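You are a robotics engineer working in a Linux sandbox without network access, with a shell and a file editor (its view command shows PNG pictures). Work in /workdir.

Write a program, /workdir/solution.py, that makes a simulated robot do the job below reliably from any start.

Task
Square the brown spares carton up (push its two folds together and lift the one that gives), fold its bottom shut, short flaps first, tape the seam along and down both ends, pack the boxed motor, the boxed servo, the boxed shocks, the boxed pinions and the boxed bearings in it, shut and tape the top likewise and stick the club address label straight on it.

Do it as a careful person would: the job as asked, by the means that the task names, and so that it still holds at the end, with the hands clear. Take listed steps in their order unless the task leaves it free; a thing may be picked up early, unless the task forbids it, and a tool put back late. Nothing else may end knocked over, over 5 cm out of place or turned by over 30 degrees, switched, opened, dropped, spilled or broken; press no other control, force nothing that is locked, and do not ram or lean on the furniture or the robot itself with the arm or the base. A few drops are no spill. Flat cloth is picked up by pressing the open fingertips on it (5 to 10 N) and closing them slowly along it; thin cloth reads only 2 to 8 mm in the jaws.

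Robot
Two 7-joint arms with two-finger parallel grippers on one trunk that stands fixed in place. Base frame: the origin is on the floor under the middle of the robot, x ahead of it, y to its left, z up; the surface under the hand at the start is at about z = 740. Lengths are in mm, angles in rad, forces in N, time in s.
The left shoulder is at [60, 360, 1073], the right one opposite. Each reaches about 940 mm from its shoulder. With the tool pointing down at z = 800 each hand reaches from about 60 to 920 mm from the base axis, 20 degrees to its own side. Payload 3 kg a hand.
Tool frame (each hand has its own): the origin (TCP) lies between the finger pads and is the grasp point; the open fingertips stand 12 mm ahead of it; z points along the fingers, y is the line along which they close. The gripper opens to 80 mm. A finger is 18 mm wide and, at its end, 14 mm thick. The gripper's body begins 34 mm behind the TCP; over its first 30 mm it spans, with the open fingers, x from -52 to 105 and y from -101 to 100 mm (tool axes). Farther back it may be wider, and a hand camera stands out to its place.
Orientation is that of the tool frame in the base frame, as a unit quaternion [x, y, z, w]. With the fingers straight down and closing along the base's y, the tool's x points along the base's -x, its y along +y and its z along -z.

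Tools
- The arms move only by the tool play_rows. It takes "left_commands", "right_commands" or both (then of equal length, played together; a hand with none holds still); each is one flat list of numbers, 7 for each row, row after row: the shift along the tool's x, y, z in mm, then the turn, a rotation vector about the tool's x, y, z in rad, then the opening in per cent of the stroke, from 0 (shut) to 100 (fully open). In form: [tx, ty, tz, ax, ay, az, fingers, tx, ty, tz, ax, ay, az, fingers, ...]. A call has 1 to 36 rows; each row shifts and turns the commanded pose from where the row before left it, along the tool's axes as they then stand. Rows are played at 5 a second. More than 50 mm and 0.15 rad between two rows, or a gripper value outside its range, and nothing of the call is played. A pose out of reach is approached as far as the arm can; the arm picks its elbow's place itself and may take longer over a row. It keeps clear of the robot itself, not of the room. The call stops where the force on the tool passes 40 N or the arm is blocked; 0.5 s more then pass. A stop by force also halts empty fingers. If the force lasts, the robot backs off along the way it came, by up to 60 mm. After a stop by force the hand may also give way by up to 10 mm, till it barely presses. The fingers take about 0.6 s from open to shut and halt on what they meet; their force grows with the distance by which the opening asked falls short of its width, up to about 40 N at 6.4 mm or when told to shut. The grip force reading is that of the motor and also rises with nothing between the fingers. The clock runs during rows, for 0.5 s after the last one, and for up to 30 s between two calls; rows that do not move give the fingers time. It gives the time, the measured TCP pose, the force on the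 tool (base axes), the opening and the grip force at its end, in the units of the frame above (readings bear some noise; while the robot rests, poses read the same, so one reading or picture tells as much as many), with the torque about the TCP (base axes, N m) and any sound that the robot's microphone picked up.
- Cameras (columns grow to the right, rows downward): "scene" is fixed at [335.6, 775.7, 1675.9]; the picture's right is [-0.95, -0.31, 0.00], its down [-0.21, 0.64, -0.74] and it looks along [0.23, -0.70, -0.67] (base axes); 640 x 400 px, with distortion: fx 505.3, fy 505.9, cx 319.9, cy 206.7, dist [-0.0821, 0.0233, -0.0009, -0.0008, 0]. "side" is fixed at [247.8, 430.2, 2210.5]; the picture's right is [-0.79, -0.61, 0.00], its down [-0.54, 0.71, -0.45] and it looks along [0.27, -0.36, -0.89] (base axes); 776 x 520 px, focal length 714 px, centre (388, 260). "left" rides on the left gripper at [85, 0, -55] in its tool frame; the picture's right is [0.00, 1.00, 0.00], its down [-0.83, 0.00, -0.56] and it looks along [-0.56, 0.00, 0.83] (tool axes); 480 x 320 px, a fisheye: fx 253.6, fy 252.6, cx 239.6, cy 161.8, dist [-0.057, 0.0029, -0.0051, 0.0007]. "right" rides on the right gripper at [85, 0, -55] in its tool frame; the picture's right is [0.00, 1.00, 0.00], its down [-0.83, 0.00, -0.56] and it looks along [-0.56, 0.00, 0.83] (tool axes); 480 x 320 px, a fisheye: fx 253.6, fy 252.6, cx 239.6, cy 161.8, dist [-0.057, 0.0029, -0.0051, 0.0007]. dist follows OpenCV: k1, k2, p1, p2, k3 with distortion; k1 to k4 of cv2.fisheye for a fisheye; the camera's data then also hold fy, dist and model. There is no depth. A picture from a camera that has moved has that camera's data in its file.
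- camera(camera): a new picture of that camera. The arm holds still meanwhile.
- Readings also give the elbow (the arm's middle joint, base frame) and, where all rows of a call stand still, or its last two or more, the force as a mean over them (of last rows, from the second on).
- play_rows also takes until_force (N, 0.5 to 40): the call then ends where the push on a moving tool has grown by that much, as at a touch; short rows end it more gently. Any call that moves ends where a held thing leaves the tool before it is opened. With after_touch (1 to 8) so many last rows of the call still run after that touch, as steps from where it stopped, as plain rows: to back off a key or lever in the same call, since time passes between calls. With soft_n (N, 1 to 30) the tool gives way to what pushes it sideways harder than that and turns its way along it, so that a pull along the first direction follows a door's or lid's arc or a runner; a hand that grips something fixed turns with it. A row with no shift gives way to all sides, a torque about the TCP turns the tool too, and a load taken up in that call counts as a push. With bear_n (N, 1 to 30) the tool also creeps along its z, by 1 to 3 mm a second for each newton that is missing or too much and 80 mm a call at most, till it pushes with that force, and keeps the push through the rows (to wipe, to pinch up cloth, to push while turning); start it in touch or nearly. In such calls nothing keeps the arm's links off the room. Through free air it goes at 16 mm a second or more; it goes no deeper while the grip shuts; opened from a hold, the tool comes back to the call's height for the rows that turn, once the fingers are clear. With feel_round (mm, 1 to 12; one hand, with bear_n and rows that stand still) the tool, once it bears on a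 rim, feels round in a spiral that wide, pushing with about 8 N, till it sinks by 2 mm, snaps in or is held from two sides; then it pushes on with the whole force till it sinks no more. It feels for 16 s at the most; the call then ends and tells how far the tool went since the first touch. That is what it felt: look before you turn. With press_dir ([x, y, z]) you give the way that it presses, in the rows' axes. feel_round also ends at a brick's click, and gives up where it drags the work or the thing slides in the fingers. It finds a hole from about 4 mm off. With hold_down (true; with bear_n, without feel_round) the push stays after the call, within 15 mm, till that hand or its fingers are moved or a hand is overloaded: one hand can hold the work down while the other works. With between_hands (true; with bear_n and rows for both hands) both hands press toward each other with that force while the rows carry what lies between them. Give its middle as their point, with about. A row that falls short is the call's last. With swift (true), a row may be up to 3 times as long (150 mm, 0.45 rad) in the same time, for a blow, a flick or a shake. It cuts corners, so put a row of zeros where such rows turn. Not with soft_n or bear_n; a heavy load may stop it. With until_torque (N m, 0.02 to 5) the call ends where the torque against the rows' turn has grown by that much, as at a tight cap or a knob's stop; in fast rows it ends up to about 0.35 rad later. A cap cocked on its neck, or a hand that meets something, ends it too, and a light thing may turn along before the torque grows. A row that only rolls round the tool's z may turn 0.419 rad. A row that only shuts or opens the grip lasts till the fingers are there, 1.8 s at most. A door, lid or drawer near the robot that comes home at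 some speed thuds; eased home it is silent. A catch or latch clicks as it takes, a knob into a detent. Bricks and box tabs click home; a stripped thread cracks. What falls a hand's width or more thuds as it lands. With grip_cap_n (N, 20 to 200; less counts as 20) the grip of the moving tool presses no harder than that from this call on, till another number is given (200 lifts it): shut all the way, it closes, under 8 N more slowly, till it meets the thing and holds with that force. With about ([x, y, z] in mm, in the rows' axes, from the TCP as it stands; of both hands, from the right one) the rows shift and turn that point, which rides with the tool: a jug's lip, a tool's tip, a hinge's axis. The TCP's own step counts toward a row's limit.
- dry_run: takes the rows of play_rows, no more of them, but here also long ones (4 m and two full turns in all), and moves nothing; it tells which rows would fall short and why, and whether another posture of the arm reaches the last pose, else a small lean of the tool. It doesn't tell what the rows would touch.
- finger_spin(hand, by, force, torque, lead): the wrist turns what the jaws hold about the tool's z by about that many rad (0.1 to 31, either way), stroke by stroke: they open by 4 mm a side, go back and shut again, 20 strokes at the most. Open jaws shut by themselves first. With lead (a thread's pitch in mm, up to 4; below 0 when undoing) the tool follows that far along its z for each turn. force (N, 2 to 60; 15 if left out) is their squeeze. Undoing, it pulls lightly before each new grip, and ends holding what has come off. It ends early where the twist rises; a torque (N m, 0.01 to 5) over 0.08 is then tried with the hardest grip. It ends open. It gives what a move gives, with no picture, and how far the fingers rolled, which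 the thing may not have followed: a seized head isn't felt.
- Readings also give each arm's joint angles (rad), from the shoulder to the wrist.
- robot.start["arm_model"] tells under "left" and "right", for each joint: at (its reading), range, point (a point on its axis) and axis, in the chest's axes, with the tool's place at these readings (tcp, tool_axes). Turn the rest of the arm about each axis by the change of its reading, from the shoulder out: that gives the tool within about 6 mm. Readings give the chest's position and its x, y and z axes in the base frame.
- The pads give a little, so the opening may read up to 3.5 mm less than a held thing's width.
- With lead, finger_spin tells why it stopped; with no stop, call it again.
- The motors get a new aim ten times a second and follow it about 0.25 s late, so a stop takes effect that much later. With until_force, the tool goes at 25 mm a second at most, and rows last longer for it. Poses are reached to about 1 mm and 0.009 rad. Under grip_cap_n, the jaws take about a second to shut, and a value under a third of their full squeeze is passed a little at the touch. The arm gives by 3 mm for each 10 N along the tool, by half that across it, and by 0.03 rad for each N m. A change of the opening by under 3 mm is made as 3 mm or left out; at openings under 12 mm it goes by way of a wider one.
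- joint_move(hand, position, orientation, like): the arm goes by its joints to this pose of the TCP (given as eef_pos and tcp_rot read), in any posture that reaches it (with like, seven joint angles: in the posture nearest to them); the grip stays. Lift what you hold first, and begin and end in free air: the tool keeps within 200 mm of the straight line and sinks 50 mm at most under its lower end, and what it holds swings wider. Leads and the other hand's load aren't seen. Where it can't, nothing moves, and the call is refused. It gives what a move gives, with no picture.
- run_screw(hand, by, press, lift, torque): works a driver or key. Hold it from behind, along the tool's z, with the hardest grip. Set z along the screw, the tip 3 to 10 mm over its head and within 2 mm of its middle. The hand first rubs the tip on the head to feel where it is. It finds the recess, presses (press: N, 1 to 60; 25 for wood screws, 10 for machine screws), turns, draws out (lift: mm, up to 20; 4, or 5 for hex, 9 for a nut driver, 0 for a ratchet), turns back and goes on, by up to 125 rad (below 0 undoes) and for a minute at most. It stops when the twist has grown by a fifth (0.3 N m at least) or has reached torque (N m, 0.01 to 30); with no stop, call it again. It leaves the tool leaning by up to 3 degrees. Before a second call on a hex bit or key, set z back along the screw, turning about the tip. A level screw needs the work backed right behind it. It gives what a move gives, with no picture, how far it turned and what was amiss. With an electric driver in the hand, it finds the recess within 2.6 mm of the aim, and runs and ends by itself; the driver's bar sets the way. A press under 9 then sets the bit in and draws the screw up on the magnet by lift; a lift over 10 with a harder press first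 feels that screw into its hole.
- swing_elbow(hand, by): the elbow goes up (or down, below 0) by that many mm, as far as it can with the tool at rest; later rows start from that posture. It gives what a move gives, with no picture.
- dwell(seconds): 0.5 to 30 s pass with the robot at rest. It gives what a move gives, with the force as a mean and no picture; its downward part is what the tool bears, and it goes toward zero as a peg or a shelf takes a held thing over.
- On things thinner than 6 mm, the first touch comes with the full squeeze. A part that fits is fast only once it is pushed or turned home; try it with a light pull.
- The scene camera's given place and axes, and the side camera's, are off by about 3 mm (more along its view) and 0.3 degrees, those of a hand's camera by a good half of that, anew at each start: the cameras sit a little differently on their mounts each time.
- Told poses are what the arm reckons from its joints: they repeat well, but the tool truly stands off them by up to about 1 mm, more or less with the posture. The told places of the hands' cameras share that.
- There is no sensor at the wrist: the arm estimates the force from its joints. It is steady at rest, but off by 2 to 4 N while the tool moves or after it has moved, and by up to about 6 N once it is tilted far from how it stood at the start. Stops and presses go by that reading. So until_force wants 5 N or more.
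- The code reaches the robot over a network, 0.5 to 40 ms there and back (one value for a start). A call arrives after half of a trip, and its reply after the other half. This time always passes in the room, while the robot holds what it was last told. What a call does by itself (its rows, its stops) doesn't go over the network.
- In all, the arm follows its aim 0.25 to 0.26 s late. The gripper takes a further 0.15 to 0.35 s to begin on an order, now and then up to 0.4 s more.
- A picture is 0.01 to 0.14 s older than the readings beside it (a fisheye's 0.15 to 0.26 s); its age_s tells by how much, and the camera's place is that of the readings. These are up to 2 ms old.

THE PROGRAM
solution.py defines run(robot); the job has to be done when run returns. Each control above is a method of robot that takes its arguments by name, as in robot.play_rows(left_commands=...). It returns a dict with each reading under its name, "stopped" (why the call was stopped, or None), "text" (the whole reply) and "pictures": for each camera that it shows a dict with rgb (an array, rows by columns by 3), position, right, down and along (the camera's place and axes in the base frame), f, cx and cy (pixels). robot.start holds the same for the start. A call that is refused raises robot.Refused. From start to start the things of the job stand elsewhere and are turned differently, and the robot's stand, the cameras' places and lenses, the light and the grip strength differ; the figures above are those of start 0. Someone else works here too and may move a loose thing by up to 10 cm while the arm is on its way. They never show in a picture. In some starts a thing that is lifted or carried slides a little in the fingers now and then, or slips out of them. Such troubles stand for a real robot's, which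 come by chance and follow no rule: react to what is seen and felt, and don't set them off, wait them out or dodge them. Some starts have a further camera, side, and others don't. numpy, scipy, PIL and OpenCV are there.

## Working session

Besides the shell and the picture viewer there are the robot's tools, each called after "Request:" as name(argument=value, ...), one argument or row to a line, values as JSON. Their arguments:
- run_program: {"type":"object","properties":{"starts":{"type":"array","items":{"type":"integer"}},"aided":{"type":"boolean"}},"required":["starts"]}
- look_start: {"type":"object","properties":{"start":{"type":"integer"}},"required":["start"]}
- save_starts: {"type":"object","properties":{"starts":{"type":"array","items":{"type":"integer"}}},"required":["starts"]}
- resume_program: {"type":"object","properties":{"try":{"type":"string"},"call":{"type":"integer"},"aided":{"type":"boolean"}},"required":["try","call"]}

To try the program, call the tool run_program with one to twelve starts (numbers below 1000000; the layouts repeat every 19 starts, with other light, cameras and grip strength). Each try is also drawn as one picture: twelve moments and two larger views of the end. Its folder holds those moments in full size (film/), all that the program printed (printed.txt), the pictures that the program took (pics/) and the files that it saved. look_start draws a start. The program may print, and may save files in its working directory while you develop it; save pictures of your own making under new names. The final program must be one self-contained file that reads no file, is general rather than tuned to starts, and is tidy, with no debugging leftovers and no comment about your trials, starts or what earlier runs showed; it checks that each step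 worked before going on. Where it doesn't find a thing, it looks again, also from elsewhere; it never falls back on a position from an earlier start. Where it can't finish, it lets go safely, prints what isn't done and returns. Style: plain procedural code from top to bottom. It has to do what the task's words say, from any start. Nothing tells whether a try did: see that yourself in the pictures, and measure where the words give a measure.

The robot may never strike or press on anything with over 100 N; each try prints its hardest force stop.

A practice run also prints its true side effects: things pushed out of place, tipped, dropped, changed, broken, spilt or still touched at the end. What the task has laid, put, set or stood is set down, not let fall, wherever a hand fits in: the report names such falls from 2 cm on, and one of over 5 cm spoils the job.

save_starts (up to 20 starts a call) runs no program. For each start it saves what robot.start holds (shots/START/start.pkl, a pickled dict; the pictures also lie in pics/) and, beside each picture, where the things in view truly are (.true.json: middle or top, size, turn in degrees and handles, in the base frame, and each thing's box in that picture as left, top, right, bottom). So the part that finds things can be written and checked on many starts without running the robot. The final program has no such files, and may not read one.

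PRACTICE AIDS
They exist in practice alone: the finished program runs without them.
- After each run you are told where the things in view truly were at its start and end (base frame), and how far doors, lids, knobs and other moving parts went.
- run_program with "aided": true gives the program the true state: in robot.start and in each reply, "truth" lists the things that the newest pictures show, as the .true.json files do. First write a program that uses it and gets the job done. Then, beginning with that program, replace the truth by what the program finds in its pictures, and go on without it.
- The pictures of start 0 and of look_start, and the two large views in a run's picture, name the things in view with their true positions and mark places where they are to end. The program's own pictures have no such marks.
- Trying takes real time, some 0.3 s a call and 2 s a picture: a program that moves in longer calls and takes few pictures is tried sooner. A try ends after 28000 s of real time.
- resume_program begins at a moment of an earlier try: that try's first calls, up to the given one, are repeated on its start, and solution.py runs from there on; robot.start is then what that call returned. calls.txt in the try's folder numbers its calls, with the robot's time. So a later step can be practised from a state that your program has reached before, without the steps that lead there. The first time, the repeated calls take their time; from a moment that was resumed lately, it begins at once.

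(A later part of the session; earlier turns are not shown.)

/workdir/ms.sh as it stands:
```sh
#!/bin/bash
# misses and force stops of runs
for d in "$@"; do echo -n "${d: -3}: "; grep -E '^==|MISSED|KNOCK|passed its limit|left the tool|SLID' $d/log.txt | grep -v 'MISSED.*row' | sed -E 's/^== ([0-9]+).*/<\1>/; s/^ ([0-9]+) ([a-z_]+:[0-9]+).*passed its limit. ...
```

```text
truly, parts that move: brown spares carton back bottom flap turns from 90 (shut) to 0 (open) degrees: 0 at the start, -92.5 to 90.4 on the way, 90 at the end; brown spares carton right bottom flap turns from 90 (shut) to 0 (open) degrees: -0 at the start, -0 to 145.1 on the way, 89.7 at the end; brown spares carton back wall turns from 90 (shut) to 0 (open) degrees: 178 at the start, 46.8 to 178 on the way, 91.1 at the end; brown spares carton right wall turns from 90 (shut) to 0 (open) degrees: 2 at the start, 2 to 133.2 on the way, 88.9 at the end; brown spares carton front bottom flap turns from 90 (shut) to 0 (open) degrees: 0 at the start, -92.8 to 90.4 on the way, 90 at the end; brown spares carton left bottom flap turns from 90 (shut) to 0 (open) degrees: 0 at the start, 0 to 140.9 on the way, 89.7 at the end; rear left buggy wheel turns from 0 (shut) to 360 (open) degrees: -0 at the start, -0 to -0 on the way, -0 at the end; brown spares carton left top flap turns from 90 (shut) to 0 (open) degrees: 0 at the start, -85.2 to 145.4 on the way, 90 at the end

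start 201: the program ran to its end; ended at 1278 s after 689 calls; force stops 0; side effects: boxed motor was let fall 2 cm into its place; boxed servo was let fall 4 cm into its place; boxed shocks was let fall 4 cm into its place; picture: runs/092_start201/film.png
truly, at the start (base frame, mm): brown spares carton middle [520.0, -183.0, 742.0], turned -107.0 degrees; boxed motor middle [691.0, -30.0, 760.0], turned -114.0 degrees; brown spares carton inside top [477.0, -170.0, 813.0], turned -107.0 degrees; boxed servo middle [441.0, 39.0, 753.0], turned 172.0 degrees; boxed shocks middle [717.0, -210.0, 751.0], turned -28.0 degrees; boxed pinions middle [598.0, -18.0, 750.0], turned -13.0 degrees; boxed bearings middle [811.0, -107.0, 752.0], turned 22.0 degrees; club address label middle [836.0, 22.0, 815.0], turned -74.0 degrees; brown spares carton back wall middle [479.0, -317.0, 751.0], turned to 178.0 degrees (shut 90.0, open 0.0); brown spares carton back top flap middle [561.0, -342.0, 751.0], turned to 0.0 degrees (shut 90.0, open 0.0); brown spares carton right wall middle [470.0, -346.0, 744.0], turned to 2.0 degrees (shut 90.0, open 0.0); brown spares carton back bottom flap middle [396.0, -291.0, 751.0], turned to 0.0 degrees (shut 90.0, open 0.0); brown spares carton right top flap middle [549.0, -370.0, 744.0], turned to -0.0 degrees (shut 90.0, open 0.0); brown spares carton right bottom flap middle [391.0, -321.0, 744.0], turned to -0.0 degrees (shut 90.0, open 0.0); brown spares carton left wall middle [529.0, -154.0, 748.0], turned to 2.0 degrees (shut 90.0, open 0.0); brown spares carton front top flap middle [603.0, -208.0, 742.0], turned to 0.0 degrees (shut 90.0, open 0.0)
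truly, at the end (base frame, mm): brown spares carton middle [549.0, -244.0, 792.0], turned 175.0 degrees; boxed motor middle [551.0, -206.0, 765.0], turned -93.0 degrees; brown spares carton inside top [555.0, -172.0, 748.0], turned 175.0 degrees; boxed servo middle [554.0, -158.0, 756.0], turned 85.0 degrees; boxed shocks middle [555.0, -151.0, 780.0], turned -93.0 degrees; boxed pinions middle [550.0, -208.0, 795.0], turned 177.0 degrees; boxed bearings middle [553.0, -157.0, 803.0], turned 176.0 degrees; club address label middle [549.0, -143.0, 845.0], turned -94.0 degrees; rear left buggy wheel middle [533.0, 265.0, 802.0], turned to -0.0 degrees (shut 0.0, open 360.0); long stick pack middle [578.0, 169.0, 752.0], turned 0.0 degrees; brown spares carton front top flap middle [552.0, -208.0, 843.0], turned to 90.3 degrees (shut 90.0, open 0.0); blue battery strap middle [598.0, 105.0, 747.0], turned 0.0 degrees; brown spares carton back top flap middle [552.0, -136.0, 843.0], turned to 90.2 degrees (shut 90.0, open 0.0); brown spares carton back wall middle [555.0, -100.0, 792.0], turned to 92.4 degrees (shut 90.0, open 0.0); brown spares carton right top flap middle [486.0, -165.0, 839.0], turned to 89.9 degrees (shut 90.0, open 0.0); rear right buggy wheel middle [707.0, 265.0, 802.0], turned to -0.0 degrees (shut 0.0, open 360.0)
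truly, parts that move: brown spares carton back wall turns from 90 (shut) to 0 (open) degrees: 178 at the start, 46.2 to 178 on the way, 92.4 at the end; brown spares carton back top flap turns from 90 (shut) to 0 (open) degrees: 0 at the start, -123.7 to 90.3 on the way, 90.2 at the end; brown spares carton right wall turns from 90 (shut) to 0 (open) degrees: 2 at the start, 2 to 133.8 on the way, 87.6 at the end; brown spares carton back bottom flap turns from 90 (shut) to 0 (open) degrees: 0 at the start, -93.1 to 90.3 on the way, 90 at the end; brown spares carton right top flap turns from 90 (shut) to 0 (open) degrees: -0 at the start, -84.2 to 146.7 on the way, 89.9 at the end; brown spares carton right bottom flap turns from 90 (shut) to 0 (open) degrees: -0 at the start, -0 to 149.7 on the way, 89.7 at the end; brown spares carton left wall turns from 90 (shut) to 0 (open) degrees: 2 at the start, 2 to 98.7 on the way, 87.6 at the end; brown spares carton front top flap turns from 90 (shut) to 0 (open) degrees: 0 at the start, -120 to 90.4 on the way, 90.3 at the end

start 202: the program ran to its end; ended at 1103 s after 597 calls; force stops 0; side effects: boxed servo was let fall 4 cm into its place; boxed shocks was let fall 2 cm into its place; picture: runs/092_start202/film.png
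truly, at the start (base frame, mm): brown spares carton middle [681.0, -140.0, 742.0], turned -108.0 degrees; boxed motor middle [520.0, 135.0, 760.0], turned 173.0 degrees; brown spares carton inside top [638.0, -126.0, 814.0], turned -108.0 degrees; boxed servo middle [515.0, 45.0, 753.0], turned -65.0 degrees; boxed shocks middle [425.0, 120.0, 751.0], turned 14.0 degrees; boxed pinions middle [621.0, 33.0, 750.0], turned -18.0 degrees; boxed bearings middle [711.0, 79.0, 752.0], turned 127.0 degrees; club address label middle [825.0, 138.0, 815.0], turned -87.0 degrees; brown spares carton back wall middle [638.0, -273.0, 751.0], turned to 178.0 degrees (shut 90.0, open 0.0); brown spares carton back bottom flap middle [556.0, -247.0, 751.0], turned to 0.0 degrees (shut 90.0, open 0.0); brown spares carton right bottom flap middle [551.0, -276.0, 744.0], turned to -0.0 degrees (shut 90.0, open 0.0); brown spares carton back top flap middle [721.0, -299.0, 751.0], turned to 0.0 degrees (shut 90.0, open 0.0); red tape gun middle [620.0, -451.0, 769.0], turned 8.0 degrees; brown spares carton front bottom flap middle [599.0, -113.0, 742.0], turned to 0.0 degrees (shut 90.0, open 0.0); brown spares carton left wall middle [690.0, -111.0, 748.0], turned to 2.0 degrees (shut 90.0, open 0.0); brown spares carton front top flap middle [763.0, -166.0, 742.0], turned to 0.0 degrees (shut 90.0, open 0.0)
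truly, at the end (base frame, mm): brown spares carton middle [548.0, -205.0, 792.0], turned 177.0 degrees; boxed motor middle [548.0, -172.0, 765.0], turned -92.0 degrees; brown spares carton inside top [551.0, -133.0, 748.0], turned 177.0 degrees; boxed servo middle [547.0, -117.0, 756.0], turned -93.0 degrees; boxed shocks middle [546.0, -113.0, 780.0], turned 87.0 degrees; boxed pinions middle [547.0, -168.0, 795.0], turned -3.0 degrees; boxed bearings middle [547.0, -114.0, 803.0], turned -2.0 degrees; club address label middle [552.0, -105.0, 845.0], turned -92.0 degrees; rear left buggy wheel middle [533.0, 365.0, 802.0], turned to -0.0 degrees (shut 0.0, open 360.0); red tape gun middle [613.0, -414.0, 769.0], turned 10.0 degrees; brown spares carton front top flap middle [549.0, -169.0, 843.0], turned to 90.3 degrees (shut 90.0, open 0.0); yellow capped oil middle [586.0, -582.0, 791.0], turned -90.0 degrees; brown spares carton back top flap middle [549.0, -97.0, 843.0], turned to 90.3 degrees (shut 90.0, open 0.0); blue battery strap middle [598.0, 205.0, 747.0], turned 0.0 degrees; long stick pack middle [578.0, 269.0, 752.0], turned 0.0 degrees; brown spares carton back wall middle [550.0, -61.0, 792.0], turned to 91.7 degrees (shut 90.0, open 0.0)
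truly, parts that move: brown spares carton back wall turns from 90 (shut) to 0 (open) degrees: 178 at the start, 45.9 to 178 on the way, 91.7 at the end; brown spares carton back bottom flap turns from 90 (shut) to 0 (open) degrees: 0 at the start, -93.4 to 90.3 on the way, 90 at the end; brown spares carton right bottom flap turns from 90 (shut) to 0 (open) degrees: -0 at the start, -0 to 145.7 on the way, 89.7 at the end; brown spares carton back top flap turns from 90 (shut) to 0 (open) degrees: 0 at the start, -121.6 to 90.3 on the way, 90.3 at the end; brown spares carton front bottom flap turns from 90 (shut) to 0 (open) degrees: 0 at the start, -93.7 to 90.3 on the way, 90 at the end; brown spares carton left wall turns from 90 (shut) to 0 (open) degrees: 2 at the start, 2 to 134.1 on the way, 88.3 at the end; brown spares carton front top flap turns from 90 (shut) to 0 (open) degrees: 0 at the start, -120.6 to 90.4 on the way, 90.3 at the end; rear left buggy wheel turns from 0 (shut) to 360 (open) degrees: -0 at the start, -0 to -0 on the way, -0 at the end

start 204: the program ran to its end; ended at 1077 s after 572 calls; force stops 0; side effects: boxed motor was let fall 2 cm into its place; boxed shocks was let fall 2 cm into its place; picture: runs/092_start204/film.png
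truly, at the start (base frame, mm): brown spares carton middle [596.0, -179.0, 742.0], turned -102.0 degrees; boxed motor middle [651.0, 68.0, 760.0], turned 166.0 degrees; brown spares carton inside top [552.0, -170.0, 813.0], turned -102.0 degrees; boxed servo middle [446.0, -32.0, 753.0], turned -113.0 degrees; boxed shocks middle [681.0, -21.0, 751.0], turned 115.0 degrees; boxed pinions middle [583.0, -11.0, 750.0], turned -76.0 degrees; boxed bearings middle [759.0, -114.0, 752.0], turned 88.0 degrees; club address label middle [806.0, 46.0, 815.0], turned -87.0 degrees; rear left buggy wheel middle [533.0, 315.0, 802.0], turned to -0.0 degrees (shut 0.0, open 360.0); long stick pack middle [578.0, 219.0, 752.0], turned 0.0 degrees; blue battery strap middle [598.0, 155.0, 747.0], turned 0.0 degrees; silver buggy motor middle [712.0, 221.0, 758.0], turned 0.0 degrees; rear right buggy wheel middle [707.0, 315.0, 802.0], turned to -0.0 degrees (shut 0.0, open 360.0); brown spares carton back wall middle [567.0, -316.0, 751.0], turned to 178.0 degrees (shut 90.0, open 0.0); red finned motor clamp middle [732.0, 157.0, 757.0], turned -90.0 degrees; brown spares carton right wall middle [561.0, -346.0, 744.0], turned to 2.0 degrees (shut 90.0, open 0.0)
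truly, at the end (base frame, mm): brown spares carton middle [555.0, -238.0, 792.0], turned 176.0 degrees; boxed motor middle [556.0, -202.0, 765.0], turned 86.0 degrees; brown spares carton inside top [560.0, -167.0, 748.0], turned 176.0 degrees; boxed servo middle [560.0, -149.0, 756.0], turned -94.0 degrees; boxed shocks middle [561.0, -147.0, 780.0], turned 86.0 degrees; boxed pinions middle [555.0, -202.0, 795.0], turned -4.0 degrees; boxed bearings middle [561.0, -152.0, 803.0], turned 176.0 degrees; club address label middle [559.0, -136.0, 845.0], turned -93.0 degrees; brown spares carton back top flap middle [559.0, -130.0, 843.0], turned to 90.3 degrees (shut 90.0, open 0.0); long stick pack middle [578.0, 219.0, 752.0], turned 0.0 degrees; red tape gun middle [624.0, -483.0, 769.0], turned -1.0 degrees; blue battery strap middle [598.0, 155.0, 747.0], turned 0.0 degrees; brown spares carton front top flap middle [558.0, -203.0, 843.0], turned to 90.3 degrees (shut 90.0, open 0.0); yellow capped oil middle [586.0, -632.0, 791.0], turned -90.0 degrees; brown spares carton back wall middle [561.0, -95.0, 792.0], turned to 91.9 degrees (shut 90.0, open 0.0); brown spares carton right top flap middle [492.0, -160.0, 839.0], turned to 89.9 degrees (shut 90.0, open 0.0)
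truly, parts that move: rear left buggy wheel turns from 0 (shut) to 360 (open) degrees: -0 at the start, -0 to -0 on the way, -0 at the end; rear right buggy wheel turns from 0 (shut) to 360 (open) degrees: -0 at the start, -0 to -0 on the way, -0 at the end; brown spares carton back wall turns from 90 (shut) to 0 (open) degrees: 178 at the start, 45.8 to 178 on the way, 91.9 at the end; brown spares carton right wall turns from 90 (shut) to 0 (open) degrees: 2 at the start, 2 to 134.2 on the way, 88.1 at the end; brown spares carton back bottom flap turns from 90 (shut) to 0 (open) degrees: 0 at the start, -92.8 to 90.3 on the way, 90 at the end; brown spares carton back top flap turns from 90 (shut) to 0 (open) degrees: 0 at the start, -122.5 to 90.4 on the way, 90.3 at the end; brown spares carton right bottom flap turns from 90 (shut) to 0 (open) degrees: -0 at the start, -0 to 148.9 on the way, 89.7 at the end; brown spares carton left wall turns from 90 (shut) to 0 (open) degrees: 2 at the start, 2 to 99.4 on the way, 88.1 at the end

start 220: the program ran to its end; ended at 579 s after 288 calls; force stops 1, the hardest at 40 N; side effects: none; picture: runs/092_start220/film.png
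truly, at the start (base frame, mm): brown spares carton middle [520.0, -183.0, 742.0], turned -107.0 degrees; boxed motor middle [691.0, -30.0, 760.0], turned -114.0 degrees; brown spares carton inside top [477.0, -170.0, 813.0], turned -107.0 degrees; boxed servo middle [441.0, 39.0, 753.0], turned 172.0 degrees; boxed shocks middle [717.0, -210.0, 751.0], turned -28.0 degrees; boxed pinions middle [598.0, -18.0, 750.0], turned -13.0 degrees; boxed bearings middle [811.0, -107.0, 752.0], turned 22.0 degrees; club address label middle [836.0, 22.0, 815.0], turned -74.0 degrees; rear left buggy wheel middle [533.0, 265.0, 802.0], turned to -0.0 degrees (shut 0.0, open 360.0); long stick pack middle [578.0, 169.0, 752.0], turned 0.0 degrees; blue battery strap middle [598.0, 105.0, 747.0], turned 0.0 degrees; brown spares carton back wall middle [479.0, -317.0, 751.0], turned to 178.0 degrees (shut 90.0, open 0.0); brown spares carton right wall middle [470.0, -346.0, 744.0], turned to 2.0 degrees (shut 90.0, open 0.0); brown spares carton back top flap middle [561.0, -342.0, 751.0], turned to 0.0 degrees (shut 90.0, open 0.0); brown spares carton back bottom flap middle [396.0, -291.0, 751.0], turned to 0.0 degrees (shut 90.0, open 0.0); brown spares carton right top flap middle [549.0, -370.0, 744.0], turned to -0.0 degrees (shut 90.0, open 0.0)
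truly, at the end (base frame, mm): brown spares carton middle [552.0, -141.0, 742.0], turned -87.0 degrees; boxed motor middle [479.0, 150.0, 760.0], turned -180.0 degrees; brown spares carton inside top [507.0, -144.0, 813.0], turned -87.0 degrees; boxed servo middle [401.0, 68.0, 753.0], turned 136.0 degrees; boxed shocks middle [719.0, -352.0, 751.0], turned 135.0 degrees; boxed pinions middle [369.0, -20.0, 750.0], turned 45.0 degrees; boxed bearings middle [357.0, -500.0, 752.0], turned 135.0 degrees; club address label middle [836.0, 22.0, 815.0], turned -74.0 degrees; brown spares carton back bottom flap middle [472.0, -276.0, 795.0], turned to 0.0 degrees (shut 90.0, open 0.0); long stick pack middle [578.0, 169.0, 752.0], turned 0.0 degrees; brown spares carton right bottom flap middle [477.0, -311.0, 767.0], turned to -0.1 degrees (shut 90.0, open 0.0); brown spares carton back wall middle [558.0, -272.0, 795.0], turned to 159.2 degrees (shut 90.0, open 0.0); blue battery strap middle [598.0, 105.0, 747.0], turned 0.0 degrees; brown spares carton right wall middle [560.0, -308.0, 767.0], turned to 20.8 degrees (shut 90.0, open 0.0); brown spares carton back top flap middle [644.0, -268.0, 795.0], turned to 0.0 degrees (shut 90.0, open 0.0); brown spares carton right top flap middle [642.0, -303.0, 767.0], turned to 0.0 degrees (shut 90.0, open 0.0)
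truly, parts that move: rear left buggy wheel turns from 0 (shut) to 360 (open) degrees: -0 at the start, -0 to -0 on the way, -0 at the end; brown spares carton back wall turns from 90 (shut) to 0 (open) degrees: 178 at the start, 90.5 to 178 on the way, 159.2 at the end; brown spares carton right wall turns from 90 (shut) to 0 (open) degrees: 2 at the start, 2 to 89.5 on the way, 20.8 at the end; brown spares carton back top flap turns from 90 (shut) to 0 (open) degrees: 0 at the start, 0 to 0 on the way, 0 at the end; brown spares carton back bottom flap turns from 90 (shut) to 0 (open) degrees: 0 at the start, 0 to 0 on the way, 0 at the end; brown spares carton right top flap turns from 90 (shut) to 0 (open) degrees: -0 at the start, -0 to -0 on the way, 0 at the end; rear right buggy wheel turns from 0 (shut) to 360 (open) degrees: -0 at the start, -0 to -0 on the way, -0 at the end; brown spares carton left top flap turns from 90 (shut) to 0 (open) degrees: 0 at the start, 0 to 0 on the way, 0 at the end
Stopped: the carton does not stand bottom up. Not done: stand it bottom up, open the bottom flaps, fold the bottom, tape the bottom, turn the carton over, open the top flaps, pack the boxes, fold the top, tape the top, stick the label on.

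start 223: the program ran to its end; ended at 1127 s after 609 calls; force stops 0; side effects: none; picture: runs/092_start223/film.png
truly, at the start (base frame, mm): brown spares carton middle [596.0, -179.0, 742.0], turned -102.0 degrees; boxed motor middle [651.0, 68.0, 760.0], turned 166.0 degrees; brown spares carton inside top [552.0, -170.0, 813.0], turned -102.0 degrees; boxed servo middle [446.0, -32.0, 753.0], turned -113.0 degrees; boxed shocks middle [681.0, -21.0, 751.0], turned 115.0 degrees; boxed pinions middle [583.0, -11.0, 750.0], turned -76.0 degrees; boxed bearings middle [759.0, -114.0, 752.0], turned 88.0 degrees; club address label middle [806.0, 46.0, 815.0], turned -87.0 degrees; brown spares carton back wall middle [567.0, -316.0, 751.0], turned to 178.0 degrees (shut 90.0, open 0.0); brown spares carton back bottom flap middle [483.0, -298.0, 751.0], turned to 0.0 degrees (shut 90.0, open 0.0); brown spares carton back top flap middle [652.0, -333.0, 751.0], turned to 0.0 degrees (shut 90.0, open 0.0); brown spares carton left wall middle [602.0, -149.0, 748.0], turned to 2.0 degrees (shut 90.0, open 0.0); brown spares carton front bottom flap middle [511.0, -161.0, 742.0], turned to 0.0 degrees (shut 90.0, open 0.0); brown spares carton front top flap middle [680.0, -196.0, 742.0], turned to 0.0 degrees (shut 90.0, open 0.0); brown spares carton left bottom flap middle [521.0, -133.0, 748.0], turned to 0.0 degrees (shut 90.0, open 0.0); brown spares carton left top flap middle [682.0, -166.0, 748.0], turned to 0.0 degrees (shut 90.0, open 0.0)
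truly, at the end (base frame, mm): brown spares carton middle [557.0, -238.0, 792.0], turned 179.0 degrees; boxed motor middle [558.0, -205.0, 765.0], turned 89.0 degrees; brown spares carton inside top [559.0, -166.0, 748.0], turned 179.0 degrees; boxed servo middle [556.0, -150.0, 756.0], turned -92.0 degrees; boxed shocks middle [557.0, -150.0, 780.0], turned 89.0 degrees; boxed pinions middle [558.0, -204.0, 795.0], turned -1.0 degrees; boxed bearings middle [555.0, -151.0, 803.0], turned 178.0 degrees; club address label middle [561.0, -141.0, 845.0], turned -91.0 degrees; rear left buggy wheel middle [533.0, 315.0, 802.0], turned to -0.0 degrees (shut 0.0, open 360.0); brown spares carton back top flap middle [556.0, -130.0, 843.0], turned to 90.3 degrees (shut 90.0, open 0.0); red tape gun middle [621.0, -482.0, 769.0], turned -1.0 degrees; long stick pack middle [578.0, 219.0, 752.0], turned 0.0 degrees; blue battery strap middle [598.0, 155.0, 747.0], turned 0.0 degrees; brown spares carton front top flap middle [558.0, -202.0, 843.0], turned to 90.2 degrees (shut 90.0, open 0.0); yellow capped oil middle [586.0, -632.0, 791.0], turned -90.0 degrees; brown spares carton back wall middle [557.0, -94.0, 792.0], turned to 91.6 degrees (shut 90.0, open 0.0)
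truly, parts that move: brown spares carton back wall turns from 90 (shut) to 0 (open) degrees: 178 at the start, 46 to 178 on the way, 91.6 at the end; brown spares carton back bottom flap turns from 90 (shut) to 0 (open) degrees: 0 at the start, -93 to 90.3 on the way, 90 at the end; brown spares carton back top flap turns from 90 (shut) to 0 (open) degrees: 0 at the start, -121.4 to 90.4 on the way, 90.3 at the end; brown spares carton left wall turns from 90 (shut) to 0 (open) degrees: 2 at the start, 2 to 134 on the way, 88.4 at the end; brown spares carton front bottom flap turns from 90 (shut) to 0 (open) degrees: 0 at the start, -93.8 to 90.3 on the way, 90 at the end; brown spares carton front top flap turns from 90 (shut) to 0 (open) degrees: 0 at the start, -120.8 to 90.4 on the way, 90.2 at the end; brown spares carton left bottom flap turns from 90 (shut) to 0 (open) degrees: 0 at the start, 0 to 144.7 on the way, 89.7 at the end; brown spares carton left top flap turns from 90 (shut) to 0 (open) degrees: 0 at the start, -83.9 to 146.4 on the way, 90 at the end

start 190: the program ran to its end; ended at 1216 s after 655 calls; force stops 0; side effects: boxed motor was let fall 3 cm into its place; picture: runs/092_start190/film.png
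truly, at the start (base frame, mm): brown spares carton middle [579.0, -102.0, 742.0], turned -98.0 degrees; boxed motor middle [764.0, 147.0, 760.0], turned 52.0 degrees; brown spares carton inside top [535.0, -96.0, 813.0], turned -98.0 degrees; boxed servo middle [583.0, 72.0, 753.0], turned -121.0 degrees; boxed shocks middle [799.0, -30.0, 751.0], turned -124.0 degrees; boxed pinions middle [690.0, 38.0, 750.0], turned 177.0 degrees; boxed bearings middle [499.0, 125.0, 752.0], turned -94.0 degrees; club address label middle [870.0, 179.0, 815.0], turned -86.0 degrees; blue battery strap middle [648.0, 255.0, 747.0], turned 0.0 degrees; long stick pack middle [628.0, 319.0, 752.0], turned 0.0 degrees; brown spares carton back wall middle [560.0, -240.0, 751.0], turned to 178.0 degrees (shut 90.0, open 0.0); brown spares carton back top flap middle [646.0, -252.0, 751.0], turned to 0.0 degrees (shut 90.0, open 0.0); rear left buggy wheel middle [583.0, 415.0, 802.0], turned to -0.0 degrees (shut 0.0, open 360.0); brown spares carton back bottom flap middle [475.0, -229.0, 751.0], turned to 0.0 degrees (shut 90.0, open 0.0); red finned motor clamp middle [782.0, 257.0, 757.0], turned -90.0 degrees; brown spares carton front top flap middle [665.0, -113.0, 742.0], turned to 0.0 degrees (shut 90.0, open 0.0)
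truly, at the end (base frame, mm): brown spares carton middle [545.0, -139.0, 792.0], turned 177.0 degrees; boxed motor middle [544.0, -110.0, 765.0], turned 89.0 degrees; brown spares carton inside top [549.0, -68.0, 748.0], turned 177.0 degrees; boxed servo middle [545.0, -51.0, 756.0], turned -94.0 degrees; boxed shocks middle [544.0, -47.0, 780.0], turned -94.0 degrees; boxed pinions middle [544.0, -104.0, 795.0], turned 179.0 degrees; boxed bearings middle [542.0, -45.0, 803.0], turned 176.0 degrees; club address label middle [546.0, -40.0, 845.0], turned -93.0 degrees; brown spares carton back top flap middle [545.0, -31.0, 843.0], turned to 90.3 degrees (shut 90.0, open 0.0); rear left buggy wheel middle [583.0, 415.0, 802.0], turned to -0.0 degrees (shut 0.0, open 360.0); brown spares carton front top flap middle [547.0, -104.0, 843.0], turned to 90.3 degrees (shut 90.0, open 0.0); brown spares carton back wall middle [547.0, 4.0, 792.0], turned to 92.4 degrees (shut 90.0, open 0.0); brown spares carton right top flap middle [480.0, -63.0, 837.0], turned to 93.1 degrees (shut 90.0, open 0.0); long stick pack middle [628.0, 319.0, 752.0], turned 0.0 degrees; blue battery strap middle [648.0, 255.0, 747.0], turned 0.0 degrees; yellow capped oil middle [636.0, -532.0, 791.0], turned -90.0 degrees
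truly, parts that move: brown spares carton back wall turns from 90 (shut) to 0 (open) degrees: 178 at the start, 45.7 to 178 on the way, 92.4 at the end; brown spares carton back top flap turns from 90 (shut) to 0 (open) degrees: 0 at the start, -122.4 to 90.4 on the way, 90.3 at the end; rear left buggy wheel turns from 0 (shut) to 360 (open) degrees: -0 at the start, -0 to -0 on the way, -0 at the end; brown spares carton back bottom flap turns from 90 (shut) to 0 (open) degrees: 0 at the start, -93.2 to 90.3 on the way, 90 at the end; brown spares carton front top flap turns from 90 (shut) to 0 (open) degrees: 0 at the start, -119.5 to 90.4 on the way, 90.3 at the end; brown spares carton left wall turns from 90 (shut) to 0 (open) degrees: 2 at the start, 2 to 134.3 on the way, 87.6 at the end; brown spares carton left top flap turns from 90 (shut) to 0 (open) degrees: 0 at the start, -83.6 to 143.7 on the way, 90 at the end; brown spares carton left bottom flap turns from 90 (shut) to 0 (open) degrees: 0 at the start, 0 to 145.7 on the way, 89.7 at the end
```

```bash
cd /workdir && ls && wc -l base.py see.py steps.py plan.py dev.py && ls runs | tail -40 && ./ms.sh runs/092_*
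```

```text
__pycache__
b1.py
b2.py
b3.py
b4.py
b5.py
base.py
bench.py
bres.pkl
bres0.pkl
bres1.pkl
cases.pkl
cset.py
dev.py
e1.py
exp.py
exp_keep.py
exp_label.py
exp_pack.py
fake.py
g1.py
g10.py
g11.py
g12.py
g13.py
g2.py
g3.py
g4.py
g5.py
g6.py
g7.py
g8.py
g9.py
gcases.pkl
gl.sh
gnew.py
gres0.pkl
gres1.pkl
gset.py
ik.py
kin.py
last.py
lastm.sh
lg.sh
mk.sh
mont.py
ms.sh
newfit.py
o1.txt
o2.txt
old
ov.py
p1.py
p2.py
pics
plan.py
pv.py
rips.py
runs
see.py
see_old.py
sf.py
shots
sim.py
simall.sh
sl.sh
solution.py
start0
steps.py
sweep.py
t.py
t1.py
t2.py
t3.py
t4.py
t5.py
t6.py
t7.py
things.py
tl.sh
tv.py
v
vis.py
x.sh
x_peel.py
  261 base.py
  270 see.py
  405 steps.py
  578 plan.py
  119 dev.py
 1633 total
089_start161
089_start162
089_start164
089_start166
090_start152
090_start167
090_start168
090_start169
090_start170
090_start171
090_start172
090_start173
090_start174
090_start175
090_start176
090_start177
091_start178
091_start179
091_start180
091_start181
091_start182
091_start183
091_start184
091_start185
091_start186
091_start187
091_start188
091_start189
092_start182
092_start183
092_start185
092_start190
092_start198
092_start199
092_start200
092_start201
092_start202
092_start204
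092_start220
092_start223
182: <2> 128@square_up:23 FORCE; slide_flat out of reach; slide_flat out of reach; slide_flat out of reach; slide_flat out of reach; slide_flat out of reach; slide_flat out of reach; slide_flat out of reach; 
183: <1> * KNOCK gold thumb nut 64.0 0 * KNOCK gold thumb nut 64.0 0 * KNOCK gold thumb nut 64.0 0 * KNOCK gold thumb nut 64.0 0 * KNOCK gold thumb nut 64.0 0 * KNOCK gold thumb nut 64.0 0 * KNOCK gold thumb nut 64.0 0 * KNOCK gold thumb nut 64.0 0 * KNOCK gold thumb nut 64.0 0 park EMPTY; park MOVED; * KNOCK gold thumb nut 64.0 0 * KNOCK gold thumb nut 64.0 0 * KNOCK gold thumb nut 64.0 0 * KNOCK gold thumb nut 64.0 0 * KNOCK gold thumb nut 64.0 0 * KNOCK gold thumb nut 64.0 0 * KNOCK gold thumb nut 64.0 0 * KNOCK gold thumb nut 64.0 0 * KNOCK gold thumb nut 64.0 0 * KNOCK gold thumb nut 64.0 0 <2> * KNOCK gold thumb nut 64.0 0 * KNOCK gold thumb nut 64.0 0 <9> * KNOCK gold thumb nut 64.0 0 * KNOCK gold thumb nut 64.0 0 * KNOCK gold thumb nut 64.0 0 * KNOCK gold thumb nut 64.0 0 * KNOCK gold thumb nut 64.0 0 * KNOCK gold thumb nut 64.0 0 * KNOCK gold thumb nut 64.0 0 * KNOCK gold thumb nut 64.0 0 * KNOCK gold thumb nut 64.0 0 * KNOCK gold thumb nut 64.0 0 * KNOCK gold thumb nut 64.0 0 * KNOCK gold thumb nut 64.0 0 * KNOCK gold thumb nut 64.0 0 * KNOCK gold thumb nut 64.0 0 * KNOCK gold thumb nut 64.0 0 * KNOCK gold thumb nut 64.0 0 * KNOCK gold thumb nut 64.0 0 * KNOCK gold thumb nut 64.0 0 * KNOCK gold thumb nut 64.0 0 * KNOCK gold thumb nut 64.0 0 * KNOCK gold thumb nut 64.0 0 * KNOCK gold thumb nut 64.0 0 * KNOCK gold thumb nut 64.0 0 * KNOCK gold thumb nut 64.0 0 * KNOCK gold thumb nut 64.0 0 * KNOCK gold thumb nut 64.0 0 * KNOCK gold thumb nut 64.0 0 * KNOCK gold thumb nut 64.0 0 * KNOCK gold thumb nut 64.0 0 * KNOCK gold thumb nut 64.0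 0 * KNOCK gold thumb nut 64.0 0 * KNOCK gold thumb nut 64.0 0 * KNOCK gold thumb nut 64.0 0 * KNOCK gold thumb nut 64.0 0 <12> 
185: <9> * KNOCK gold thumb nut 64.0 0 * KNOCK gold thumb nut 64.0 0 * KNOCK gold thumb nut 64.0 0 * KNOCK gold thumb nut 64.0 0 * KNOCK gold thumb nut 64.0 0 * KNOCK gold thumb nut 64.0 0 * KNOCK gold thumb nut 64.0 0 * KNOCK gold thumb nut 64.0 0 pack_box REPARK; * KNOCK gold thumb nut 64.0 0 * KNOCK gold thumb nut 64.0 0 * KNOCK gold thumb nut 64.0 0 * KNOCK gold thumb nut 64.0 0 * KNOCK gold thumb nut 64.0 0 * KNOCK gold thumb nut 64.0 0 * KNOCK gold thumb nut 64.0 0 * KNOCK gold thumb nut 64.0 0 * KNOCK gold thumb nut 64.0 0 * KNOCK gold thumb nut 64.0 0 * KNOCK gold thumb nut 64.0 0 * KNOCK gold thumb nut 64.0 0 pack_box EMPTY; pack_box MOVED; * KNOCK gold thumb nut 64.0 0 * KNOCK gold thumb nut 64.0 0 * KNOCK gold thumb nut 64.0 0 * KNOCK gold thumb nut 64.0 0 * KNOCK gold thumb nut 64.0 0 * KNOCK gold thumb nut 64.0 0 pack_box REPARK; * KNOCK gold thumb nut 64.0 0 * KNOCK gold thumb nut 64.0 0 * KNOCK gold thumb nut 64.0 0 * KNOCK gold thumb nut 64.0 0 * KNOCK gold thumb nut 64.0 0 * KNOCK gold thumb nut 64.0 0 * KNOCK gold thumb nut 64.0 0 * KNOCK gold thumb nut 64.0 0 * KNOCK gold thumb nut 64.0 0 * KNOCK gold thumb nut 64.0 0 * KNOCK gold thumb nut 64.0 0 * KNOCK gold thumb nut 64.0 0 * KNOCK gold thumb nut 64.0 0 * KNOCK gold thumb nut 64.0 0 * KNOCK gold thumb nut 64.0 0 * KNOCK gold thumb nut 64.0 0 * KNOCK gold thumb nut 64.0 0 * KNOCK gold thumb nut 64.0 0 * KNOCK gold thumb nut 64.0 0 <12> 
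190: <1> * KNOCK gold thumb nut 64.0 0 * KNOCK gold thumb nut 64.0 0 * KNOCK gold thumb nut 64.0 0 * KNOCK gold thumb nut 64.0 0 * KNOCK gold thumb nut 64.0 0 * KNOCK gold thumb nut 64.0 0 * KNOCK gold thumb nut 64.0 0 * KNOCK gold thumb nut 64.0 0 * KNOCK gold thumb nut 64.0 0 * KNOCK gold thumb nut 64.0 0 * KNOCK gold thumb nut 64.0 0 * KNOCK gold thumb nut 64.0 0 * KNOCK gold thumb nut 64.0 0 * KNOCK gold thumb nut 64.0 0 * KNOCK gold thumb nut 64.0 0 * KNOCK gold thumb nut 64.0 0 * KNOCK gold thumb nut 64.0 0 * KNOCK gold thumb nut 64.0 0 * KNOCK gold thumb nut 64.0 0 * KNOCK gold thumb nut 64.0 0 * KNOCK gold thumb nut 64.0 0 * KNOCK gold thumb nut 64.0 0 * KNOCK gold thumb nut 64.0 0 * KNOCK gold thumb nut 64.0 0 * KNOCK gold thumb nut 64.0 0 <2> * KNOCK gold thumb nut 64.0 0 * KNOCK gold thumb nut 64.0 0 <9> * KNOCK gold thumb nut 64.0 0 * KNOCK gold thumb nut 64.0 0 * KNOCK gold thumb nut 64.0 0 * KNOCK gold thumb nut 64.0 0 * KNOCK gold thumb nut 64.0 0 * KNOCK gold thumb nut 64.0 0 * KNOCK gold thumb nut 64.0 0 * KNOCK gold thumb nut 64.0 0 * KNOCK gold thumb nut 64.0 0 * KNOCK gold thumb nut 64.0 0 * KNOCK gold thumb nut 64.0 0 * KNOCK gold thumb nut 64.0 0 * KNOCK gold thumb nut 64.0 0 * KNOCK gold thumb nut 64.0 0 * KNOCK gold thumb nut 64.0 0 * KNOCK gold thumb nut 64.0 0 * KNOCK gold thumb nut 64.0 0 * KNOCK gold thumb nut 64.0 0 * KNOCK gold thumb nut 64.0 0 * KNOCK gold thumb nut 64.0 0 * KNOCK gold thumb nut 64.0 0 pack_box UNDER; * KNOCK gold thumb nut 64.0 0 * KNOCK gold thumb nut 64.0 0 * KNOCK gold thumb nut 64.0 0 * KNOCK gold thumb nut 64.0 0 pack_box REPARK; * KNOCK gold thumb nut 64.0 0 * KNOCK gold thumb nut 64.0 0 * KNOCK gold thumb nut 64.0 0 * KNOCK gold thumb nut 64.0 0 * KNOCK gold thumb nut 64.0 0 * KNOCK gold thumb nut 64.0 0 * KNOCK gold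 thumb nut 64.0 0 * KNOCK gold thumb nut 64.0 0 * KNOCK gold thumb nut 64.0 0 * KNOCK gold thumb nut 64.0 0 * KNOCK gold thumb nut 64.0 0 pack_box REPARK; * KNOCK gold thumb nut 64.0 0 pack_box REPARK; * KNOCK gold thumb nut 64.0 0 * KNOCK gold thumb nut 64.0 0 * KNOCK gold thumb nut 64.0 0 * KNOCK gold thumb nut 64.0 0 * KNOCK gold thumb nut 64.0 0 * KNOCK gold thumb nut 64.0 0 * KNOCK gold thumb nut 64.0 0 * KNOCK gold thumb nut 64.0 0 * KNOCK gold thumb nut 64.0 0 * KNOCK gold thumb nut 64.0 0 * KNOCK gold thumb nut 64.0 0 * KNOCK gold thumb nut 64.0 0 * KNOCK gold thumb nut 64.0 0 * KNOCK gold thumb nut 64.0 0 * KNOCK gold thumb nut 64.0 0 * KNOCK gold thumb nut 64.0 0 * KNOCK gold thumb nut 64.0 0 <12> 
198: <1> * KNOCK gold thumb nut 64.0 0 * KNOCK gold thumb nut 64.0 0 * KNOCK gold thumb nut 64.0 0 * KNOCK gold thumb nut 64.0 0 * KNOCK gold thumb nut 64.0 0 * KNOCK gold thumb nut 64.0 0 * KNOCK gold thumb nut 64.0 0 * KNOCK gold thumb nut 64.0 0 <2> 
199: <1> park EMPTY; park MOVED; * KNOCK gold thumb nut 64.0 0 * KNOCK gold thumb nut 64.0 0 * KNOCK gold thumb nut 64.0 0 * KNOCK gold thumb nut 64.0 0 * KNOCK gold thumb nut 64.0 0 * KNOCK gold thumb nut 64.0 0 * KNOCK gold thumb nut 64.0 0 * KNOCK gold thumb nut 64.0 0 * KNOCK gold thumb nut 64.0 0 * KNOCK gold thumb nut 64.0 0 * KNOCK gold thumb nut 64.0 0 * KNOCK gold thumb nut 64.0 0 <9> * KNOCK gold thumb nut 64.0 0 * KNOCK gold thumb nut 64.0 0 * KNOCK gold thumb nut 64.0 0 * KNOCK gold thumb nut 64.0 0 * KNOCK gold thumb nut 64.0 0 * KNOCK gold thumb nut 64.0 0 * KNOCK gold thumb nut 64.0 0 * KNOCK gold thumb nut 64.0 0 * KNOCK gold thumb nut 64.0 0 * KNOCK gold thumb nut 64.0 0 * KNOCK gold thumb nut 64.0 0 * KNOCK gold thumb nut 64.0 0 * KNOCK gold thumb nut 64.0 0 * KNOCK gold thumb nut 64.0 0 * KNOCK gold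 thumb nut 64.0 0 * KNOCK gold thumb nut 64.0 0 * KNOCK gold thumb nut 64.0 0 * KNOCK gold thumb nut 64.0 0 * KNOCK gold thumb nut 64.0 0 * KNOCK gold thumb nut 64.0 0 * KNOCK gold thumb nut 64.0 0 * KNOCK gold thumb nut 64.0 0 * KNOCK gold thumb nut 64.0 0 * KNOCK gold thumb nut 64.0 0 * KNOCK gold thumb nut 64.0 0 * KNOCK gold thumb nut 64.0 0 * KNOCK gold thumb nut 64.0 0 * KNOCK gold thumb nut 64.0 0 * KNOCK gold thumb nut 64.0 0 * KNOCK gold thumb nut 64.0 0 * KNOCK gold thumb nut 64.0 0 * KNOCK gold thumb nut 64.0 0 * KNOCK gold thumb nut 64.0 0 * KNOCK gold thumb nut 64.0 0 * KNOCK gold thumb nut 64.0 0 * KNOCK gold thumb nut 64.0 0 * KNOCK gold thumb nut 64.0 0 <12> 
200: <1> * KNOCK gold thumb nut 64.0 0 * KNOCK gold thumb nut 64.0 0 * KNOCK gold thumb nut 64.0 0 * KNOCK gold thumb nut 64.0 0 * KNOCK gold thumb nut 64.0 0 * KNOCK gold thumb nut 64.0 0 <9> * KNOCK gold thumb nut 64.0 0 * KNOCK gold thumb nut 64.0 0 * KNOCK gold thumb nut 64.0 0 * KNOCK gold thumb nut 64.0 0 * KNOCK gold thumb nut 64.0 0 * KNOCK gold thumb nut 64.0 0 * KNOCK gold thumb nut 64.0 0 * KNOCK gold thumb nut 64.0 0 * KNOCK gold thumb nut 64.0 0 * KNOCK gold thumb nut 64.0 0 * KNOCK gold thumb nut 64.0 0 * KNOCK gold thumb nut 64.0 0 * KNOCK gold thumb nut 64.0 0 * KNOCK gold thumb nut 64.0 0 * KNOCK gold thumb nut 64.0 0 * KNOCK gold thumb nut 64.0 0 * KNOCK gold thumb nut 64.0 0 * KNOCK gold thumb nut 64.0 0 * KNOCK gold thumb nut 64.0 0 * KNOCK gold thumb nut 64.0 0 * KNOCK gold thumb nut 64.0 0 * KNOCK gold thumb nut 64.0 0 * KNOCK gold thumb nut 64.0 0 * KNOCK gold thumb nut 64.0 0 * KNOCK gold thumb nut 64.0 0 * KNOCK gold thumb nut 64.0 0 * KNOCK gold thumb nut 64.0 0 * KNOCK gold thumb nut 64.0 0 * KNOCK gold thumb nut 64.0 0 * KNOCK gold thumb nut 64.0 0 * KNOCK gold thumb nut 64.0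 0 * KNOCK gold thumb nut 64.0 0 * KNOCK gold thumb nut 64.0 0 * KNOCK gold thumb nut 64.0 0 * KNOCK gold thumb nut 64.0 0 * KNOCK gold thumb nut 64.0 0 * KNOCK gold thumb nut 64.0 0 * KNOCK gold thumb nut 64.0 0 * KNOCK gold thumb nut 64.0 0 * KNOCK gold thumb nut 64.0 0 * KNOCK gold thumb nut 64.0 0 * KNOCK gold thumb nut 64.0 0 * KNOCK gold thumb nut 64.0 0 <12> 
201: <1> * KNOCK gold thumb nut 64.0 0 * KNOCK gold thumb nut 64.0 0 * KNOCK gold thumb nut 64.0 0 * KNOCK gold thumb nut 64.0 0 * KNOCK gold thumb nut 64.0 0 * KNOCK gold thumb nut 64.0 0 * KNOCK gold thumb nut 64.0 0 * KNOCK gold thumb nut 64.0 0 * KNOCK gold thumb nut 64.0 0 * KNOCK gold thumb nut 64.0 0 67@put:2 slip; park MOVED; <9> * KNOCK gold thumb nut 64.0 0 * KNOCK gold thumb nut 64.0 0 * KNOCK gold thumb nut 64.0 0 * KNOCK gold thumb nut 64.0 0 * KNOCK gold thumb nut 64.0 0 * KNOCK gold thumb nut 64.0 0 * KNOCK gold thumb nut 64.0 0 * KNOCK gold thumb nut 64.0 0 * KNOCK gold thumb nut 64.0 0 * KNOCK gold thumb nut 64.0 0 pack_box REPARK; pack_box out of reach; pack_box REPARK; pack_box REPARK; <12> 
202: <1> park EMPTY; park MOVED; <9> * KNOCK gold thumb nut 64.0 0 * KNOCK gold thumb nut 64.0 0 * KNOCK gold thumb nut 64.0 0 * KNOCK gold thumb nut 64.0 0 * KNOCK gold thumb nut 64.0 0 * KNOCK gold thumb nut 64.0 0 * KNOCK gold thumb nut 64.0 0 * KNOCK gold thumb nut 64.0 0 * KNOCK gold thumb nut 64.0 0 * KNOCK gold thumb nut 64.0 0 * KNOCK gold thumb nut 64.0 0 * KNOCK gold thumb nut 64.0 0 * KNOCK gold thumb nut 64.0 0 * KNOCK gold thumb nut 64.0 0 * KNOCK gold thumb nut 64.0 0 * KNOCK gold thumb nut 64.0 0 * KNOCK gold thumb nut 64.0 0 * KNOCK gold thumb nut 64.0 0 * KNOCK gold thumb nut 64.0 0 * KNOCK gold thumb nut 64.0 0 * KNOCK gold thumb nut 64.0 0 * KNOCK gold thumb nut 64.0 0 * KNOCK gold thumb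 nut 64.0 0 * KNOCK gold thumb nut 64.0 0 <12> 
204: <9> * KNOCK gold thumb nut 64.0 0 * KNOCK gold thumb nut 64.0 0 * KNOCK gold thumb nut 64.0 0 * KNOCK gold thumb nut 64.0 0 * KNOCK gold thumb nut 64.0 0 * KNOCK gold thumb nut 64.0 0 * KNOCK gold thumb nut 64.0 0 * KNOCK gold thumb nut 64.0 0 * KNOCK gold thumb nut 64.0 0 * KNOCK gold thumb nut 64.0 0 * KNOCK gold thumb nut 64.0 0 * KNOCK gold thumb nut 64.0 0 * KNOCK gold thumb nut 64.0 0 * KNOCK gold thumb nut 64.0 0 * KNOCK gold thumb nut 64.0 0 * KNOCK gold thumb nut 64.0 0 * KNOCK gold thumb nut 64.0 0 * KNOCK gold thumb nut 64.0 0 * KNOCK gold thumb nut 64.0 0 * KNOCK gold thumb nut 64.0 0 * KNOCK gold thumb nut 64.0 0 * KNOCK gold thumb nut 64.0 0 * KNOCK gold thumb nut 64.0 0 * KNOCK gold thumb nut 64.0 0 * KNOCK gold thumb nut 64.0 0 * KNOCK gold thumb nut 64.0 0 * KNOCK gold thumb nut 64.0 0 * KNOCK gold thumb nut 64.0 0 * KNOCK gold thumb nut 64.0 0 * KNOCK gold thumb nut 64.0 0 * KNOCK gold thumb nut 64.0 0 * KNOCK gold thumb nut 64.0 0 <12> 
220: <1> park EMPTY; park MOVED; <2> 155@square_up:23 FORCE; <3> roll_over the carton is not between the hands; turn_carton out of reach; turn_carton out of reach; roll_over out of reach; roll_over the carton is not between the hands; roll_over the carton is not between the hands; roll_over the carton is not between the hands; 
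223: <1> park EMPTY; park MOVED; <9> * KNOCK gold thumb nut 64.0 0 * KNOCK gold thumb nut 64.0 0 * KNOCK gold thumb nut 64.0 0 * KNOCK gold thumb nut 64.0 0 * KNOCK gold thumb nut 64.0 0 * KNOCK gold thumb nut 64.0 0 * KNOCK gold thumb nut 64.0 0 * KNOCK gold thumb nut 64.0 0 <12> 
```

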